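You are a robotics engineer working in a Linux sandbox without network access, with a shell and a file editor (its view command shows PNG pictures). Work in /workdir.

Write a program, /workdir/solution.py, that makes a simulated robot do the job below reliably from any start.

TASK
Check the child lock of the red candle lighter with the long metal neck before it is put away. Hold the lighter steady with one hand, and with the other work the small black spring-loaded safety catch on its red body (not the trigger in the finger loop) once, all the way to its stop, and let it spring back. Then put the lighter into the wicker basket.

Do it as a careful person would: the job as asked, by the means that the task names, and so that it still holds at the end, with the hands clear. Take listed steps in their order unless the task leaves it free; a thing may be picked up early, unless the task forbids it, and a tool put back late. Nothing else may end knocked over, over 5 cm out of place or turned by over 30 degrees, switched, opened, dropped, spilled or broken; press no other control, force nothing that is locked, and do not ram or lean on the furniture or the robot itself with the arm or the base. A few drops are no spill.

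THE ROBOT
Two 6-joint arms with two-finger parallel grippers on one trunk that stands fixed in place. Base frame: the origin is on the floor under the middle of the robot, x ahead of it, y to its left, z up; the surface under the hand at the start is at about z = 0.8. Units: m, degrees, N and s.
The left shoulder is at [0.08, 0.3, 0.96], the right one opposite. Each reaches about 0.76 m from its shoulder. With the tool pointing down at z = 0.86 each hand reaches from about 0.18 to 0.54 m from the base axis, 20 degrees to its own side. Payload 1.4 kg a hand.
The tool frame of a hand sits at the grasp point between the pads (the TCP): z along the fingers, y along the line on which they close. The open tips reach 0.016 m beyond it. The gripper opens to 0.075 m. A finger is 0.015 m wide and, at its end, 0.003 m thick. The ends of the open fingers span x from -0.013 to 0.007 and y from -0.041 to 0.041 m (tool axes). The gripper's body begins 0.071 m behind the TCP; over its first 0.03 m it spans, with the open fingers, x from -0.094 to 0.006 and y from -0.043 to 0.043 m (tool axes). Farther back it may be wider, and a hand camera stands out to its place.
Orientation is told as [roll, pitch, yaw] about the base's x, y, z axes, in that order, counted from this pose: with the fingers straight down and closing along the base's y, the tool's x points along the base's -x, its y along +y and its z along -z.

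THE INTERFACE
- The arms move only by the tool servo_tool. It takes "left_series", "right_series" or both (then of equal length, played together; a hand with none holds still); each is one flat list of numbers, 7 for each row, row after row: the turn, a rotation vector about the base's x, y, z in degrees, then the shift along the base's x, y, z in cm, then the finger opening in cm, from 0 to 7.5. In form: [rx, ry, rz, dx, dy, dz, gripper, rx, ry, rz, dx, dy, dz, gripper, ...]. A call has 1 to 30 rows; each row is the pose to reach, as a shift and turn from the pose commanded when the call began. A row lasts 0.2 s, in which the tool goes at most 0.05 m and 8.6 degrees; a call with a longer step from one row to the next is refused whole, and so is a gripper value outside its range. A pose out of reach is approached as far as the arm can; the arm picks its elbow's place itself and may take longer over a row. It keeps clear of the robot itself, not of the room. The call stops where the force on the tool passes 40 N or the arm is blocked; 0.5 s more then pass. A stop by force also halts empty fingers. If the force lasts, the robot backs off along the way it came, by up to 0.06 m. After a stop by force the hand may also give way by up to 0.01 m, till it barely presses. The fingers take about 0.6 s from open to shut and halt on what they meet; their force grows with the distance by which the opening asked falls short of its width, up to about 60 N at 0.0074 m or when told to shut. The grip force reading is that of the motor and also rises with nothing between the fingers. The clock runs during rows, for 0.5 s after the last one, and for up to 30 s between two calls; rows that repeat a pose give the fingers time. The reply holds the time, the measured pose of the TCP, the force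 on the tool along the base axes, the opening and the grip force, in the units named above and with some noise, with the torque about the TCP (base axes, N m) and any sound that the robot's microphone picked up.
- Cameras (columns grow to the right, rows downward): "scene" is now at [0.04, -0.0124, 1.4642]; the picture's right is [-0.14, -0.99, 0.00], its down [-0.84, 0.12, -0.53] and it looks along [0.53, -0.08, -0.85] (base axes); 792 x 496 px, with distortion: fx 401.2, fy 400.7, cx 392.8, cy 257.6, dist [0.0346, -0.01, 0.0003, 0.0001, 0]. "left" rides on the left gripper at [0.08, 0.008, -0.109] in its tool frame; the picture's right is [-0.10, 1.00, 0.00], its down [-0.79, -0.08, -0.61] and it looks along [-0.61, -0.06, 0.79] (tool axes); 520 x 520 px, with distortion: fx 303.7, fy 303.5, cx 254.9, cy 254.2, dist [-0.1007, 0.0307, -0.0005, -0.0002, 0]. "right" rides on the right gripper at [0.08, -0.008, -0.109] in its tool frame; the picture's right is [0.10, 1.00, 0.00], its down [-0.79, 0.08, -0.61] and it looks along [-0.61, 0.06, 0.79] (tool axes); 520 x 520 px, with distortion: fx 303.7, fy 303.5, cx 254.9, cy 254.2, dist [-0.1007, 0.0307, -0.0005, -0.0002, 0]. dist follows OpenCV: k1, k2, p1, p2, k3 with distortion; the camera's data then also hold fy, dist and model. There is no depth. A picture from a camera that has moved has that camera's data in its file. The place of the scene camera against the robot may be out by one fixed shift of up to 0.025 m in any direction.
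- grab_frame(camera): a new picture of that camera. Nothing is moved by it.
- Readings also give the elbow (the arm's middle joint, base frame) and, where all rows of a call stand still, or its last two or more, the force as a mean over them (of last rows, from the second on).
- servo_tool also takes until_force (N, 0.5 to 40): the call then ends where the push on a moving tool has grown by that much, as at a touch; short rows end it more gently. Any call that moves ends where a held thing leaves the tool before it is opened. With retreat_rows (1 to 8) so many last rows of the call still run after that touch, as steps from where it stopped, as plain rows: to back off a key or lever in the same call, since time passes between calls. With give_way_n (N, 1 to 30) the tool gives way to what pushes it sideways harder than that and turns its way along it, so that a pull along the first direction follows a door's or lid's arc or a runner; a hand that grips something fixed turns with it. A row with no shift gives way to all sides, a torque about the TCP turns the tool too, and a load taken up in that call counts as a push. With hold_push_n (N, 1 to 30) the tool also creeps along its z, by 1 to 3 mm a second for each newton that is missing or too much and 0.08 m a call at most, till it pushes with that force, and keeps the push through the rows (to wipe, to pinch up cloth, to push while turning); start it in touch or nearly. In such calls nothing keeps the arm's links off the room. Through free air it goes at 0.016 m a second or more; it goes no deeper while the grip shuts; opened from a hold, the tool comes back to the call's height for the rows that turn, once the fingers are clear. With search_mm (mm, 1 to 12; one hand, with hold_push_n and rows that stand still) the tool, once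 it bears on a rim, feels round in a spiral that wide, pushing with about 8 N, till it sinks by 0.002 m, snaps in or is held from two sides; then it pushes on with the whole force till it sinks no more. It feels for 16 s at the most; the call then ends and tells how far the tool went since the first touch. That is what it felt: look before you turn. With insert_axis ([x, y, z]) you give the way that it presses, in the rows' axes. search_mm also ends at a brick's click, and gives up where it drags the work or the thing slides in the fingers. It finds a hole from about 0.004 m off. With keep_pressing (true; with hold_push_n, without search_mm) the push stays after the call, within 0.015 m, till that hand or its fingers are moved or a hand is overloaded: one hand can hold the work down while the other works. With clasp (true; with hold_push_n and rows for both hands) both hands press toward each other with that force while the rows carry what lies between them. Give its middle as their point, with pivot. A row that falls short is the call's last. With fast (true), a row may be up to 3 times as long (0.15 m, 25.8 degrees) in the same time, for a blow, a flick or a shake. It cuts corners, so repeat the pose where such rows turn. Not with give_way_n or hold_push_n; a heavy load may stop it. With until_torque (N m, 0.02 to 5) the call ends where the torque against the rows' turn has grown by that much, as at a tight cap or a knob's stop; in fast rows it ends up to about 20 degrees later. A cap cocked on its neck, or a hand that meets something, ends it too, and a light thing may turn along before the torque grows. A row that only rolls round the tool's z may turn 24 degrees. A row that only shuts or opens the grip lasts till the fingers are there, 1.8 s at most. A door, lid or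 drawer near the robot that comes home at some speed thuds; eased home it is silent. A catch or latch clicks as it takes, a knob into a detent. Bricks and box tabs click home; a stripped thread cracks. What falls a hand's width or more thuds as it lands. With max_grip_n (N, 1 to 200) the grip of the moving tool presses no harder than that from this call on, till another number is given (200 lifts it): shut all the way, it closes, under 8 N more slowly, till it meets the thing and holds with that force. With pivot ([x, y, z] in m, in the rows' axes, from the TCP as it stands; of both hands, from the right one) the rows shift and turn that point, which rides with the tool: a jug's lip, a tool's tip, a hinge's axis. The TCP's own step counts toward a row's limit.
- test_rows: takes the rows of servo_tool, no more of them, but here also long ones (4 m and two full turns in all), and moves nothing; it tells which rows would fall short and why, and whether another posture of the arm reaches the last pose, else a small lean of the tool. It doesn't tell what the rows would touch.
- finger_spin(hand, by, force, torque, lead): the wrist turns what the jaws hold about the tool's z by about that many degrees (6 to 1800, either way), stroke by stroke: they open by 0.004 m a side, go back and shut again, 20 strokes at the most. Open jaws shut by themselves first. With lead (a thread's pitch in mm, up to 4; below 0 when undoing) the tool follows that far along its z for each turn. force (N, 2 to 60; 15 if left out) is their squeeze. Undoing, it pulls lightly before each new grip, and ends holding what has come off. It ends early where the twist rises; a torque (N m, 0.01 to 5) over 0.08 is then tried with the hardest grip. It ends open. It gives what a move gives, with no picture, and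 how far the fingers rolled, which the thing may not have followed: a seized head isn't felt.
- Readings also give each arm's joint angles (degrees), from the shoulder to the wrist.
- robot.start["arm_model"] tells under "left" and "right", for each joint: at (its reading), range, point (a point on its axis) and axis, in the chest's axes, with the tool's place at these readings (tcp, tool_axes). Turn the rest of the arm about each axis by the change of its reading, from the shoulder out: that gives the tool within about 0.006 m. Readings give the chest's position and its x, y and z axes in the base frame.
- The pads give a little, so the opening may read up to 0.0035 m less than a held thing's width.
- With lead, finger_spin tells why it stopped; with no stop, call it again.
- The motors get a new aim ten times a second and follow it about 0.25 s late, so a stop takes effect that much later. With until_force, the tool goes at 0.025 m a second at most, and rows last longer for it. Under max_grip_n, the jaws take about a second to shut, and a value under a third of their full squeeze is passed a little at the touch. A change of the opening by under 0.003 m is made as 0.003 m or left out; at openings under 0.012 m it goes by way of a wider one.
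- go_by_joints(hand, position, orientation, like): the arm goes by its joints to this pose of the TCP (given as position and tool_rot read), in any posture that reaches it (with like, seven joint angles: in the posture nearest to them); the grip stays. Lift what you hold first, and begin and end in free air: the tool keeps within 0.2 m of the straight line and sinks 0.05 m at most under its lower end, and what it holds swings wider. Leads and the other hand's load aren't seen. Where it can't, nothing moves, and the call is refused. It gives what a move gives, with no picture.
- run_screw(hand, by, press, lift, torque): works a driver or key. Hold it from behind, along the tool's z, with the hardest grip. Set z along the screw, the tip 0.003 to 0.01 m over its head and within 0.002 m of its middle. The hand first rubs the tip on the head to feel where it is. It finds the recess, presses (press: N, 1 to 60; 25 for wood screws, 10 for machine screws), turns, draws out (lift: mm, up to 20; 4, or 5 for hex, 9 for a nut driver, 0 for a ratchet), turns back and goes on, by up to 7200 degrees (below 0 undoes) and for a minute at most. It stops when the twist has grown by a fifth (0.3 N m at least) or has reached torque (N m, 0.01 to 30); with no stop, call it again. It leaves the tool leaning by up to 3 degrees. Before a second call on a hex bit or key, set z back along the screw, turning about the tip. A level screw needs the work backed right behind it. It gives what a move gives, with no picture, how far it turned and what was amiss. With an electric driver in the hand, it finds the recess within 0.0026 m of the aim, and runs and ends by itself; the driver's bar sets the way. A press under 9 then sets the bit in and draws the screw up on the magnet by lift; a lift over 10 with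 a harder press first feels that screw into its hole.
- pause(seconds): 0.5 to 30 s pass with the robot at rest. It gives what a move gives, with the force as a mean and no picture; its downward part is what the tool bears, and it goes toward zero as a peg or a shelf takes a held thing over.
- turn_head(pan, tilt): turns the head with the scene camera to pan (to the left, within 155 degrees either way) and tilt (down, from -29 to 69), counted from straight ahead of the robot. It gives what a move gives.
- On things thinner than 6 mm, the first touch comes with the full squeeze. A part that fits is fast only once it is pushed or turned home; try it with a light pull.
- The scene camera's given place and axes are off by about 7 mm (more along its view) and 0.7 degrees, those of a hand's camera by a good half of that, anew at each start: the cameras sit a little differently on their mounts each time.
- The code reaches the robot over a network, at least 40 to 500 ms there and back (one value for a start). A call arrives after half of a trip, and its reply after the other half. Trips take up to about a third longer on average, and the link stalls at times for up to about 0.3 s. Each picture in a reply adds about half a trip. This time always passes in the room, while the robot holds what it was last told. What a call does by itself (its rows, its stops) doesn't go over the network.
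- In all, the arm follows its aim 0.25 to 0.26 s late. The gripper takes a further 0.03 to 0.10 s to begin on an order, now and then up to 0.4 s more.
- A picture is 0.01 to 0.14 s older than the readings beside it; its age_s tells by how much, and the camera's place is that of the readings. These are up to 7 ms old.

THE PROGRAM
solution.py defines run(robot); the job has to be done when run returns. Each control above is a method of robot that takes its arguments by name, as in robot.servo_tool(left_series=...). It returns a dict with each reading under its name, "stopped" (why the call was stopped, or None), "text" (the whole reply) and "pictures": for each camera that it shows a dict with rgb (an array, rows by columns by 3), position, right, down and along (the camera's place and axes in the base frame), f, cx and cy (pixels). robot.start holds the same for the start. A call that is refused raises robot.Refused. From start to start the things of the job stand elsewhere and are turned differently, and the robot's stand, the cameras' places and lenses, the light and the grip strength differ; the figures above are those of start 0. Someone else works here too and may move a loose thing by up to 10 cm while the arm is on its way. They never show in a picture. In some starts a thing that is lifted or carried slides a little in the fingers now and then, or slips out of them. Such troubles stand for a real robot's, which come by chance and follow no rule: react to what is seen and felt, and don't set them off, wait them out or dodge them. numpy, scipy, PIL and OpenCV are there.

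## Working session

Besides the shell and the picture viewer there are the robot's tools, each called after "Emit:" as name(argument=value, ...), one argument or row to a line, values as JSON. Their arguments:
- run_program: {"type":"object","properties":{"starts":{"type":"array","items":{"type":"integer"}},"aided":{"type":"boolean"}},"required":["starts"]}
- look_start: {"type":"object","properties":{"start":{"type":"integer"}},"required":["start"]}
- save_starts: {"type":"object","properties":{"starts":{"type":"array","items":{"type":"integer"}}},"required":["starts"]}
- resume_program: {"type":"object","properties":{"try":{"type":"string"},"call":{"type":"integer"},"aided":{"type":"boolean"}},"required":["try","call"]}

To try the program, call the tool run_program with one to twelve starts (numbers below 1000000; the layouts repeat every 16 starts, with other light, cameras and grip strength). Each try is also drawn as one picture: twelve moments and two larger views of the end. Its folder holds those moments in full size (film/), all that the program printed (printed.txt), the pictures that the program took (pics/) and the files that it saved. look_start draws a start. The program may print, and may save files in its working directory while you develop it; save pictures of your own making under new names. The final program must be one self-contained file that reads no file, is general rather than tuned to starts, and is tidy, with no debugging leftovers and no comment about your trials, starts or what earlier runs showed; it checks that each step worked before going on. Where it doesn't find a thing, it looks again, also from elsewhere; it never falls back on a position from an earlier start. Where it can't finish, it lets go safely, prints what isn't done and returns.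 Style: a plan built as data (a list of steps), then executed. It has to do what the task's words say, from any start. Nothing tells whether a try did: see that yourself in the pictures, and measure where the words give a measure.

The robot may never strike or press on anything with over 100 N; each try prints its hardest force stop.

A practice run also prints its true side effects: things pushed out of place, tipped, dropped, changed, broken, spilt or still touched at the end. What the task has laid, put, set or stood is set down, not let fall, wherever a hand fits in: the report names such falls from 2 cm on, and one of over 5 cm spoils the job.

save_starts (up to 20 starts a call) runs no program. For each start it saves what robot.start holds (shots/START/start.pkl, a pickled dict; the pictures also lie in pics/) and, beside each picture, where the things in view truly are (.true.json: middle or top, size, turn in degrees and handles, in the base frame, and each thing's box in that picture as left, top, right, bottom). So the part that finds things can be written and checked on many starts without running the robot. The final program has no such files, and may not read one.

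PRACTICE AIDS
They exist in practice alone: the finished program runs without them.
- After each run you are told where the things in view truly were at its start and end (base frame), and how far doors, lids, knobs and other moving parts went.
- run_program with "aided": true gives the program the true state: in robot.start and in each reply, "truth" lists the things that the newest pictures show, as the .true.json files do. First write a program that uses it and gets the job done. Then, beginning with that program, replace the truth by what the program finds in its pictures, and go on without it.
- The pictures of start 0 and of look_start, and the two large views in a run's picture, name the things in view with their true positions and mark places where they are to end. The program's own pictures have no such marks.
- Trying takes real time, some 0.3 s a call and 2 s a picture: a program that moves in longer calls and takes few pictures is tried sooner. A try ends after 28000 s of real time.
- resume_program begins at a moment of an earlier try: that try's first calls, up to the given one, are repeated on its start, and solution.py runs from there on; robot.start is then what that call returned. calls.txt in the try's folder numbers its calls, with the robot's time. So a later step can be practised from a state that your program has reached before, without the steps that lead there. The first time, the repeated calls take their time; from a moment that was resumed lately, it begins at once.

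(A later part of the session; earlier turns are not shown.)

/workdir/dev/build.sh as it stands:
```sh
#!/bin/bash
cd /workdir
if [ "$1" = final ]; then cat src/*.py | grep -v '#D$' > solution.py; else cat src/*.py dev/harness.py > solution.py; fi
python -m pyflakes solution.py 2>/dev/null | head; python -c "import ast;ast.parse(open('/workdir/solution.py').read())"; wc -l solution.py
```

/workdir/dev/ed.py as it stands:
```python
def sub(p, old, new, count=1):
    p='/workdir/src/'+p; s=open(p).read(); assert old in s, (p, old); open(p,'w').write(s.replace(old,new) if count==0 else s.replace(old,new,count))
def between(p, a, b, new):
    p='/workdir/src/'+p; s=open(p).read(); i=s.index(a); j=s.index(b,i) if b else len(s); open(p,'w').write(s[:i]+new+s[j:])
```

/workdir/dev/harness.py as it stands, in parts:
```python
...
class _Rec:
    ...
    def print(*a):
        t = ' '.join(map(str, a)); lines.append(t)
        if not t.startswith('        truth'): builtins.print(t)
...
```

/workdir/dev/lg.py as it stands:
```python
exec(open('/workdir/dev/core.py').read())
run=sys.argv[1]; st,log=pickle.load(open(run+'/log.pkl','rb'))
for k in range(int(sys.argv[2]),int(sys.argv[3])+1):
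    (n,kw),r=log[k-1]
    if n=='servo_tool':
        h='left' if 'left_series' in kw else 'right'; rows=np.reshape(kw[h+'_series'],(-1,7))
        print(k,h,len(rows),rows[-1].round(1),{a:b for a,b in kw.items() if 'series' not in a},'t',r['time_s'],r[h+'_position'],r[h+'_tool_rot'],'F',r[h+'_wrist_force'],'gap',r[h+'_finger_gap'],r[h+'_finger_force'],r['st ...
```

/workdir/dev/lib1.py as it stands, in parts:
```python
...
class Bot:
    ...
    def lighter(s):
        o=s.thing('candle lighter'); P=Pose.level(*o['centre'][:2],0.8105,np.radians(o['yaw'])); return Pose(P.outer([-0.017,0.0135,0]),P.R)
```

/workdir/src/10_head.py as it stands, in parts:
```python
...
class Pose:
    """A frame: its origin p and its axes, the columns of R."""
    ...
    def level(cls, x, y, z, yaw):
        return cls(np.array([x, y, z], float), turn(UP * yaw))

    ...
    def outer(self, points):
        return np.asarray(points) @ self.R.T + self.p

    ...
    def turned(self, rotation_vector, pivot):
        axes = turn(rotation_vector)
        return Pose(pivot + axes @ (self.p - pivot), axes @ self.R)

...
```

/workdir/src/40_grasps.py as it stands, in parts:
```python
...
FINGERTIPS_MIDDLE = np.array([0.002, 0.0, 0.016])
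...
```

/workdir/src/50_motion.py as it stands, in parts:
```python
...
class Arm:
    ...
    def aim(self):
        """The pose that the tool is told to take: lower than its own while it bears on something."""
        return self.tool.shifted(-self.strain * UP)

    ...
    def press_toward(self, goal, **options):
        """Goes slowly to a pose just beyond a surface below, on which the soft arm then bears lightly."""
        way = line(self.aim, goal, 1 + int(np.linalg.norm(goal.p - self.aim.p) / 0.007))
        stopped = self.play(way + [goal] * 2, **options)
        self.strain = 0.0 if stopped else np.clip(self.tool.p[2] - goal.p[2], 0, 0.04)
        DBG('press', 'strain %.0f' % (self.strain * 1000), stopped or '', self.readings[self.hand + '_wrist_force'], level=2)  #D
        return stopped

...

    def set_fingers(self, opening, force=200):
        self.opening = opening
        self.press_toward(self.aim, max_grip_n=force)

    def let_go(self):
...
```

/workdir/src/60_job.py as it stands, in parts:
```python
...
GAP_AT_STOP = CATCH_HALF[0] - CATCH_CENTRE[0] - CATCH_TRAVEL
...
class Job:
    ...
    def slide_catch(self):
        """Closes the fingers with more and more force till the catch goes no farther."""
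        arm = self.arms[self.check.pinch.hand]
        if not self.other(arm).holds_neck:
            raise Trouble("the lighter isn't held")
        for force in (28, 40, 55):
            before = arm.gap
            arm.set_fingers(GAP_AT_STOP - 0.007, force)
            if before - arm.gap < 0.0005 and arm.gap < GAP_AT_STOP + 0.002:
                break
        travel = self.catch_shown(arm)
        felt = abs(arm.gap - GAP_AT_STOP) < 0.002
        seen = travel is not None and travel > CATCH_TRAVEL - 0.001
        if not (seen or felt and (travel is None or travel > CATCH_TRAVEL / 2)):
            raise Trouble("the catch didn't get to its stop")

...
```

```bash
cd /workdir && cat runs/026_start239/dbg.txt | cut -c1-200; grep -h "catch [0-9N-]" runs/024_*/dbg.txt runs/026_*/dbg.txt | awk 'NR%2==1' | cut -c1-90
```

```text
[0] == find the lighter and the basket
[1] survey lighter [ 0.23  -0.067  0.81 ] 68.8 up 1 basket [ 0.545 -0.019  0.8  ] 84.0 edge 0.201
[1] == make room for both hands
[1] check ('check', 'left', 1) slack 8
[1] shift ('shift', 'right', -1) [24.5  0.   0. ] 4.0
[2] with room [0. 0.] [[ 45.  115.4 212.5]]
Trouble in 'make room for both hands': the lighter isn't where it was last seen
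[5] == find the lighter and the basket
[6] survey lighter [ 0.257 -0.139  0.81 ] 70.0 up 1 basket [ 0.544 -0.019  0.8  ] 84.0 edge 0.201
[6] == make room for both hands
[6] check ('check', 'left', 1) slack 35
[6] == hold the lighter steady
[6] with room [0. 0.] [[ 45.   76.4 154.4]]
[8] first sight left q 0.85 error [ 9.8  1.1 -2.2] shift [ 9.8  1.1 -2.2] twist [ 3.5 -2.7 -0.3]
[8] with room [0. 0.] [[ 49.8  61.9 209.3]]
[8] room [ 49.8  56.8 209.3]
[14] touch [-2.6 -4.5  3.9] strain 22 F [-2.1, 2.8, 7.9]
[15] shows 0.963435 0.0
[17] == set the fingers at the catch
[17] with room [0. 0.] [[45.  60.  70.5]]
[19] first sight right q 0.97 error [ 3.3 -7.3 -0.4] shift [ 3.3 -7.3 -0.4] twist [-0.5 -0.6 -1.6]
[19] with room [0. 0.] [[45.4 59.7 70.3]]
[19] room [45.4 49.7 38.1]
[25] touch [-0.161 -0.371 -0.631] strain 6 lean [-0.044  0.285  0.135] F [1.5, -0.7, 7.4]
[26] == slide the catch to its stop
[30] catch 8.0 q 0.96 gap 0.0325 grip 50.6 tip [-16.2  -0.4   7.7]
Trouble in 'slide the catch to its stop': the catch didn't get to its stop
[34] bear down 0.015 strain 15 [-0.1, 1.5, 3.3]
[38] == find the lighter and the basket
[39] survey lighter [ 0.257 -0.14   0.81 ] 69.4 up 1 basket [ 0.545 -0.019  0.8  ] 83.9 edge 0.201
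[39] == make room for both hands
[39] check ('check', 'left', 1) slack 36
[39] == hold the lighter steady
[39] with room [0. 0.] [[ 49.2  74.5 156.1]]
[41] first sight left q 0.89 error [-0.8 -7.5 -1.8] shift [ 8.6 -0.8 -5.6] twist [ 2.7 -2.9 -0.5]
[41] with room [0. 0.] [[ 49.1  59.2 209.8]]
[41] room [ 49.1  54.3 209.8]
[44] touch [-0.6 -2.   2. ] strain 10 F [-0.8, 0.0, 4.4]
[45] shows 1.0 0.0
[47] == set the fingers at the catch
[47] with room [0. 0.] [[44.7 60.4 70.4]]
[49] first sight right q 0.96 error [-1.3  2.2 -0.1] shift [ 3.6 -6.8 -0.7] twist [-1.  -0.4 -1.6]
[49] with room [0. 0.] [[45.3 60.4 70.3]]
[49] room [45.3 49.3 37.4]
[53] touch [ 1.4 -1.9 -1.1] strain 5 lean [-0.014 -0.288 -0.224] F [-0.7, -0.9, 6.6]
[54] == slide the catch to its stop
[58] catch 9.0 q 0.95 gap 0.0313 grip 48.8 tip [-15.3  -2.2   7.9]
Trouble in 'slide the catch to its stop': the catch didn't get to its stop
[62] bear down 0.015 strain 14 [-1.1, 0.5, 7.0]
[66] == find the lighter and the basket
[67] survey lighter [ 0.258 -0.141  0.81 ] 68.9 up 1 basket [ 0.544 -0.019  0.8  ] 84.0 edge 0.201
[67] == make room for both hands
[67] check ('check', 'left', -1) slack 19
[67] == hold the lighter steady
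[67] with room [0. 0.] [[ 49.3  72.4 155.7]]
[69] first sight left q 0.88 error [ 2.  -3.9  1.4] shift [ 9.  -1.  -4.6] twist [ 3.2 -2.4 -0.5]
[69] with room [0. 0.] [[ 49.3  55.4 208.7]]
[69] room [ 49.3  53.5 208.7]
[73] touch [-0.8  0.   3.5] strain 21 F [-2.0, 4.4, 13.5]
[74] shows 1.0 0.0
[76] == set the fingers at the catch
[76] with room [-17.8  12.6] [[ 32.1 110.3  66. ]]
[78] first sight right q 0.86 error [-5.2 -3.3 -0.3] shift [ -0.5 -11.8  -1.1] twist [-0.8 -0.5 -2.1]
[78] with room [-21.8  15.3] [[ 30.1 113.   64.6]]
[78] room [17.8 55.7 28.1]
[82] touch [ 4.4 -1.5 -0.4] strain 6 lean [-0.215 -0.495  0.161] F [-0.4, -0.3, 7.0]
[83] == slide the catch to its stop
[87] catch 12.4 q 0.89 gap 0.0277 grip 52.7 tip [-14.5  -2.1   8.2]
[87] == let the catch spring back
[89] catch 0.8 q 0.94 gap 0.0536 grip 0.0 tip [-21.1  -2.    9.5]
[89] == take both hands off
[94] == find the lighter again
[95] survey lighter [ 0.261 -0.143  0.81 ] 69.2 up 1 basket [ 0.544 -0.019  0.8  ] 84.0 edge 0.201
[95] == pick the lighter up
[95] carry ('carry', 'right', -1, 0) [21.7  0.2  5.6] [ 0.099 -0.036 -0.994]
[95] with room [0. 0.] [[ 44.8  82.6 308.5]]
[97] first sight right q 1.00 error [0.205 0.455 0.018] shift [ -0.6 -11.6  -0.3] twist [-0.4 -0.8 -2.2]
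[97] with room [0. 0.] [[ 44.9  82.7 308.7]]
[97] room [ 44.9  82.4 306.8]
[100] touch [ 0.735 -0.197  1.278] strain 9 F [1.1, 1.9, 9.6]
[101] shows 1.0 0.0
[103] == carry it over the basket
[104] load q 1.00 slid [ 1.4  2.9 -1.2] [-0.7 -1.5 -0.5] gap 0.0075
[105] basket 94 agrees 0.96 refit 0.96 [ 0.549 -0.14  -0.018]
[105] believed [-0.142  0.257  0.043]
[105] delivery slack 29 [-0.024 -0.013  0.063 -0.365 -0.13   0.027]
[106] == set it down in the basket
[107] load q 1.00 slid [ 0.244 -0.115  0.219] [-0.325 -0.4   -0.12 ] gap 0.0075
[108] basket 66 agrees 0.97 refit 0.98 [-0.639 -0.819  0.012]
[108] believed [-0.021  0.027  0.189]
[108] delivery slack 29 [-0.024 -0.014  0.075 -0.36  -0.129  0.031]
[111] bear down 0.015 strain 17 [-4.8, -2.0, 3.7]
[112] floor [ 1.1 -0.8  2.3] F [-7.7, -5.7, 2.1]
[116] == see that it lies in the basket
[118] in basket? [-0.072 -0.02   0.021]
Done.
[43] catch 12.2 q 0.96 gap 0.0275 grip 59.3 tip [-13.3  -0.8   8.4]
[42] catch 12.2 q 0.97 gap 0.0275 grip 32.0 tip [-13.3   0.1   9.8]
[138] catch 12.0 q 0.88 gap 0.0276 grip 33.7 tip [-15.5  -0.7   9.1]
[40] catch 12.8 q 0.93 gap 0.0274 grip 52.2 tip [-13.2   0.1   9.1]
[28] catch 12.2 q 0.96 gap 0.0276 grip 57.2 tip [-13.   -1.7   8. ]
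[22] catch 12.0 q 0.96 gap 0.0273 grip 51.1 tip [-13.7   0.6   9.4]
[22] catch 12.2 q 0.95 gap 0.0276 grip 56.4 tip [-13.6   0.9   9.5]
[23] catch 12.0 q 0.96 gap 0.0277 grip 39.5 tip [-13.2   3.1   8.7]
[39] catch 12.2 q 0.96 gap 0.0273 grip 50.7 tip [-13.3  -0.2   8. ]
[42] catch 12.4 q 0.96 gap 0.0275 grip 42.6 tip [-13.5  -1.1   8.4]
[41] catch 12.0 q 0.93 gap 0.0275 grip 33.6 tip [-13.2   1.6   9.4]
[36] catch 12.4 q 0.94 gap 0.0274 grip 41.1 tip [-13.5  -2.1   9.3]
[41] catch 12.4 q 0.93 gap 0.0273 grip 52.6 tip [-13.9   1.2   8.8]
[30] catch 8.0 q 0.96 gap 0.0325 grip 50.6 tip [-16.2  -0.4   7.7]
[87] catch 12.4 q 0.89 gap 0.0277 grip 52.7 tip [-14.5  -2.1   8.2]
[42] catch 12.0 q 0.92 gap 0.0278 grip 33.2 tip [-13.5   1.    8.8]
[46] catch 12.0 q 0.90 gap 0.0278 grip 54.7 tip [-13.7   1.9   9.2]
```

```bash
cd /workdir && cat > dev/t12.py <<'E'
import glob,pickle,sys,numpy as np
for run in sorted(sum((glob.glob(a) for a in sys.argv[1:]),[])):
    st,log=pickle.load(open(run+'/log.pkl','rb')); s=''; mx=0
    for k,((n,kw),r) in enumerate(log):
        if n!='servo_tool': continue
        h='left' if 'left_series' in kw else 'right'; g=kw[h+'_series'][-1]
        if kw.get('max_grip_n',200)<200 : s+=f" | {k+1} {kw['max_grip_n']}: {r[h+'_finger_gap']*1000:.1f} {r[h+'_finger_force']:.0f}N Fz{r[h+'_wrist_force'][2]:.0f}"
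        elif g==0: mx=max(mx,r[h+'_finger_force'])
    print(run[5:],'full %.0f'%mx,s)
E
python dev/t12.py 'runs/023_*' 'runs/024_*' 'runs/026_*'; python dev/lg.py runs/026_start239 24 33; cat dev/pv.py
```

```text
023_start82 full 59  | 40 28: 27.5 27N Fz2 | 41 40: 27.5 34N Fz2
023_start83 full 52  | 28 28: 27.6 26N Fz2 | 29 40: 27.4 40N Fz3
023_start85 full 51  | 37 28: 27.7 28N Fz4 | 38 40: 27.5 39N Fz4
023_start86 full 52  | 27 28: 29.0 21N Fz4 | 28 40: 27.3 40N Fz3 | 29 55: 27.3 52N Fz4
023_start87 full 61  | 19 28: 29.1 20N Fz5 | 20 40: 27.4 35N Fz6 | 21 55: 27.2 59N Fz6
023_start89 full 58  | 34 28: 27.5 26N Fz4 | 35 40: 27.3 34N Fz3
024_start208 full 60  | 40 28: 28.3 22N Fz3 | 41 40: 27.8 35N Fz2 | 42 55: 27.5 59N Fz5
024_start209 full 54  | 40 28: 27.5 24N Fz4 | 41 40: 27.5 32N Fz4
024_start212 full 57  | 136 28: 28.0 27N Fz1 | 137 40: 27.6 34N Fz0
024_start216 full 53  | 37 28: 29.8 18N Fz4 | 38 40: 27.4 36N Fz4 | 39 55: 27.4 52N Fz5
024_start218 full 58  | 25 28: 29.4 20N Fz3 | 26 40: 27.7 32N Fz4 | 27 55: 27.6 57N Fz4
024_start219 full 52  | 19 28: 29.6 19N Fz6 | 20 40: 27.6 38N Fz6 | 21 55: 27.3 51N Fz4
024_start220 full 57  | 19 28: 29.3 19N Fz4 | 20 40: 27.6 34N Fz4 | 21 55: 27.6 56N Fz5
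024_start221 full 50  | 21 28: 27.7 27N Fz5 | 22 40: 27.7 40N Fz2
024_start222 full 51  | 36 28: 29.3 22N Fz6 | 37 40: 27.5 40N Fz6 | 38 55: 27.3 51N Fz4
024_start223 full 54  | 40 28: 27.5 26N Fz2 | 41 40: 27.5 43N Fz3
026_start228 full 56  | 39 28: 27.8 28N Fz1 | 40 40: 27.5 34N Fz4
026_start230 full 53  | 34 28: 27.4 26N Fz1 | 35 40: 27.4 41N Fz2
026_start232 full 54  | 38 28: 28.6 17N Fz2 | 39 40: 27.6 41N Fz2 | 40 55: 27.3 53N Fz2
026_start239 full 54  | 27 28: 33.3 25N Fz7 | 28 40: 33.0 40N Fz6 | 29 55: 32.5 51N Fz7 | 55 28: 33.7 25N Fz8 | 56 40: 32.1 36N Fz6 | 57 55: 31.3 49N Fz6 | 84 28: 28.7 22N Fz7 | 85 40: 27.7 41N Fz6 | 86 55: 27.7 53N Fz7
026_start244 full 56  | 40 28: 27.8 25N Fz2 | 41 40: 27.8 33N Fz1
026_start260 full 56  | 43 28: 30.0 21N Fz2 | 44 40: 27.8 33N Fz3 | 45 55: 27.8 55N Fz5
24 right 7 [ 0.2  0.2  0.1 -0.1  0.1 -2.8  5.4] {} t 46.9 [0.2481, -0.1478, 0.8351] [-7.7, 0.1, -17.1] F [1.5, -0.7, 7.4] gap 0.0539 0.1 
26 right 3 [0.  0.  0.  0.  0.  0.  4.4] {'max_grip_n': 200} t 49.4 [0.2483, -0.1466, 0.8339] [-7.3, 0.2, -17.1] F [1.1, -0.8, 6.0] gap 0.044 1.1 
27 right 3 [0. 0. 0. 0. 0. 0. 2.] {'max_grip_n': 28} t 51.3 [0.2494, -0.1456, 0.8347] [-7.0, 0.3, -17.3] F [2.4, 1.9, 6.8] gap 0.0333 25.3 
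28 right 3 [0. 0. 0. 0. 0. 0. 2.] {'max_grip_n': 40} t 52.8 [0.2492, -0.1453, 0.8347] [-7.1, 0.3, -17.2] F [1.2, 2.1, 6.1] gap 0.033 39.9 
29 right 3 [0. 0. 0. 0. 0. 0. 2.] {'max_grip_n': 55} t 54.4 [0.2492, -0.1453, 0.8348] [-7.1, 0.2, -17.3] F [2.2, 1.6, 7.2] gap 0.0325 50.6 
31 right 3 [0.  0.  0.  0.  0.  0.  5.4] {'max_grip_n': 200} t 56.8 [0.246, -0.1517, 0.8353] [-8.7, 0.6, -17.1] F [2.6, -0.4, 6.9] gap 0.0541 0.1 
32 right 3 [ 1.1 -0.8 -0.3 -0.6 -2.   6.6  5.4] {} t 58.4 [0.2366, -0.1683, 0.8894] [-7.4, 0.8, -17.6] F [0.2, 0.9, -2.6] gap 0.0542 0.0 
33 right 8 [  8.3  -2.2  19.2   9.3 -16.2   4.1   5.4] {} t 61.1 [0.3308, -0.3293, 0.9337] [1.2, -0.7, 1.6] F [-1.9, 0.8, -0.5] gap 0.0542 0.2 
exec(open('/workdir/dev/core.py').read())
run=sys.argv[1]; st,log=pickle.load(open(run+'/log.pkl','rb')); T=[]
cols=int(sys.argv[2]); sc=float(sys.argv[3]); crop=None
for a in sys.argv[4:]:
    if ',' in a: crop=list(map(int,a.split(','))); continue
    (n,kw),r=log[int(a)-1]; c=list(r['pictures'].values())[0]; im=c['rgb'][:,:,::-1]
    if crop: im=im[crop[1]:crop[3],crop[0]:crop[2]]
    im=cv2.resize(im,None,fx=sc,fy=sc,interpolation=cv2.INTER_CUBIC if sc>1 else cv2.INTER_AREA); cv2.putText(im,a,(4,16),0,0.6,(0,255,255),2); T.append(im)
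cv2.imwrite('/workdir/dev/a.png',tile(T,cols))
```

```bash
cd /workdir && python dev/pv.py runs/026_start239 3 1.3 110,170,440,470 25 30 53 58 82 87
```

```text
(no output)
```

View /workdir/dev/a.png

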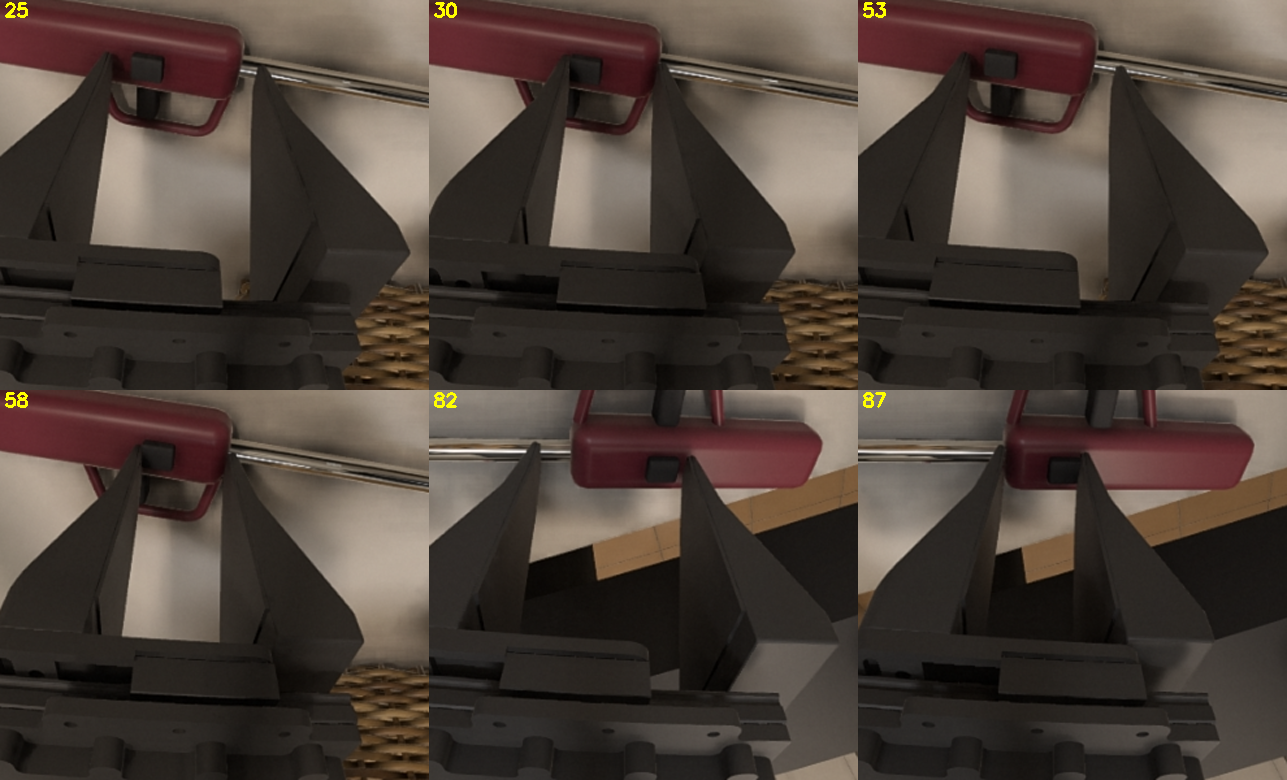

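```bash
cd /workdir && cat src/10_head.py > solution.py && cat >> solution.py <<'E'
def run(robot):
    L=Pose.level(0,0,0,np.radians(69.5))
    def show(tag,r):
        T={t['name']:t for t in robot.grab_frame(camera='right')['truth']}
        print(tag,'gap',r['right_finger_gap'],r['right_finger_force'],'rot',r['right_tool_rot'],'p',r['right_position'],'F',r['right_wrist_force'],'M',r['right_moment'],T['lighter safety button'].get('now'),T['candle lighter']['centre'],T['candle lighter']['tilt'])
    show('start',robot.start)
    for k in range(4):
        rv=L.R[:,1]*2.0
        r=robot.servo_tool(right_series=[*rv,0,0,0,2.0]*3,max_grip_n=40); show('tilt',r)
E
```

```text
(no output)
```

Emit:
resume_program(
  try="runs/026_start239",
  call=28,
  aided=true,
)

```text
start 239: the program ran to its end; ended at 62 s after 9 calls; force stops 0; side effects: lighter is still touched; lighter lock is still touched; picture: runs/027_start239/film.png
truly, at the start (base frame, m): candle lighter middle [0.245, -0.051, 0.81], turned 69.0 degrees; lighter safety button middle [0.216, -0.092, 0.823], slid to -0.0 (shut 0.0, open 0.012); wicker basket middle [0.54, -0.014, 0.865], turned -96.0 degrees; sponge middle [0.52, -0.37, 0.816]; candle snuffer middle [0.352, -0.45, 0.824], turned 0.0 degrees; stylus middle [0.543, 0.37, 0.805], turned 8.0 degrees; first table drawer middle [0.404, 0.367, 0.682], slid to 0.0 (shut 0.0, open 0.34); lighter trigger middle [0.236, -0.101, 0.81], slid to -0.0 (shut 0.0, open 0.008); drinking glass middle [0.5, -0.55, 0.855], turned 0.0 degrees; second table drawer middle [0.404, -0.105, 0.682], slid to 0.0 (shut 0.0, open 0.34); lid middle [0.53, 0.55, 0.848], turned -80.0 degrees; makeup brush middle [0.59, 0.465, 0.816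], turned 4.0 degrees; clay mask jar middle [0.53, 0.55, 0.825], turned -80.0 degrees; screw-top bubble bath bottle middle [0.69, -0.32, 0.891], turned -90.0 degrees; lid middle [0.69, -0.32, 0.978], turned -90.0 degrees; third table drawer middle [0.404, -0.577, 0.682], slid to 0.0 (shut 0.0, open 0.34)
truly, at the end (base frame, m): candle lighter middle [0.272, -0.124, 0.81], turned 70.0 degrees; lighter safety button middle [0.247, -0.154, 0.823], slid to 0.012 (shut 0.0, open 0.012); wicker basket middle [0.54, -0.014, 0.865], turned -96.0 degrees; lighter trigger middle [0.264, -0.175, 0.811], slid to -0.0 (shut 0.0, open 0.008); second table drawer middle [0.404, -0.105, 0.682], slid to 0.0 (shut 0.0, open 0.34); candle snuffer middle [0.352, -0.45, 0.824], turned 0.0 degrees; first table drawer middle [0.404, 0.367, 0.682], slid to 0.0 (shut 0.0, open 0.34)
truly, parts that move: lighter safety button slides from 0 (shut) to 12 (open) mm: -0 at the start, -0 to 12 on the way, 12 at the end; first table drawer slides from 0 (shut) to 340 (open) mm: 0 at the start, 0 to 0 on the way, 0 at the end; lighter trigger slides from 0 (shut) to 8 (open) mm: -0 at the start, -0 to -0 on the way, -0 at the end; second table drawer slides from 0 (shut) to 340 (open) mm: 0 at the start, 0 to 0 on the way, 0 at the end; third table drawer slides from 0 (shut) to 340 (open) mm: 0 at the start, 0 to 0 on the way, 0 at the end; towel warmer door turns from 0 (shut) to 110 (open) degrees: 0 at the start, 0 to 0 on the way, 0 at the end
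start gap 0.033 39.9 rot [-7.1, 0.3, -17.2] p [0.2492, -0.1454, 0.8346] F [0.5, 0.5, 6.8] M [-0.54, 0.12, 0.07] 0.0071 [0.273, -0.124, 0.811] 0
tilt gap 0.0277 36.5 rot [-8.0, 0.7, -17.2] p [0.2493, -0.1432, 0.8353] F [-1.3, -3.3, 6.1] M [0.29, -0.05, 0.07] 0.012 [0.273, -0.124, 0.81] 0
tilt gap 0.0279 37.0 rot [-9.3, 1.1, -17.2] p [0.2493, -0.1429, 0.8356] F [-1.0, -4.6, 6.0] M [0.41, -0.12, 0.06] 0.012 [0.273, -0.124, 0.81] 0
tilt gap 0.0279 37.3 rot [-11.0, 1.2, -17.2] p [0.2494, -0.1422, 0.8358] F [-1.1, -5.6, 7.0] M [0.54, -0.08, 0.05] 0.012 [0.272, -0.124, 0.81] 0
tilt gap 0.0279 38.2 rot [-13.0, 1.4, -17.2] p [0.2495, -0.1417, 0.8364] F [-0.6, -3.4, 7.2] M [0.58, -0.12, 0.0] 0.012 [0.272, -0.124, 0.81] 0
```

```bash
cd /workdir && python - <<'E'
exec(open('dev/ed.py').read())
sub('50_motion.py','''    def set_fingers(self, opening, force=200):
        self.opening = opening
        self.press_toward(self.aim, max_grip_n=force)
''','''    def set_fingers(self, opening, force=200, lean=(0, 0, 0)):
        self.opening = opening
        self.press_toward(self.aim.turned(lean, self.aim.outer(FINGERTIPS_MIDDLE)), max_grip_n=force)
''')
sub('60_job.py','''        """Closes the fingers with more and more force till the catch goes no farther."""''','''        """Closes the fingers with more and more force till the catch goes no farther.

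        The hand leans over as they close, so that the rear fingertip doesn't wedge itself onto the body.
        """''')
sub('60_job.py','''        for force in (28, 40, 55):
            before = arm.gap
            arm.set_fingers(GAP_AT_STOP - 0.007, force)
''','''        for force, degrees in ((28, 0), (38, 2), (46, 1.5), (55, 2)):
            before = arm.gap
            arm.set_fingers(GAP_AT_STOP - 0.007, force, np.radians(degrees) * self.lighter.R[:, 1])
''')
E
dev/build.sh
```

```text
1571 solution.py
```

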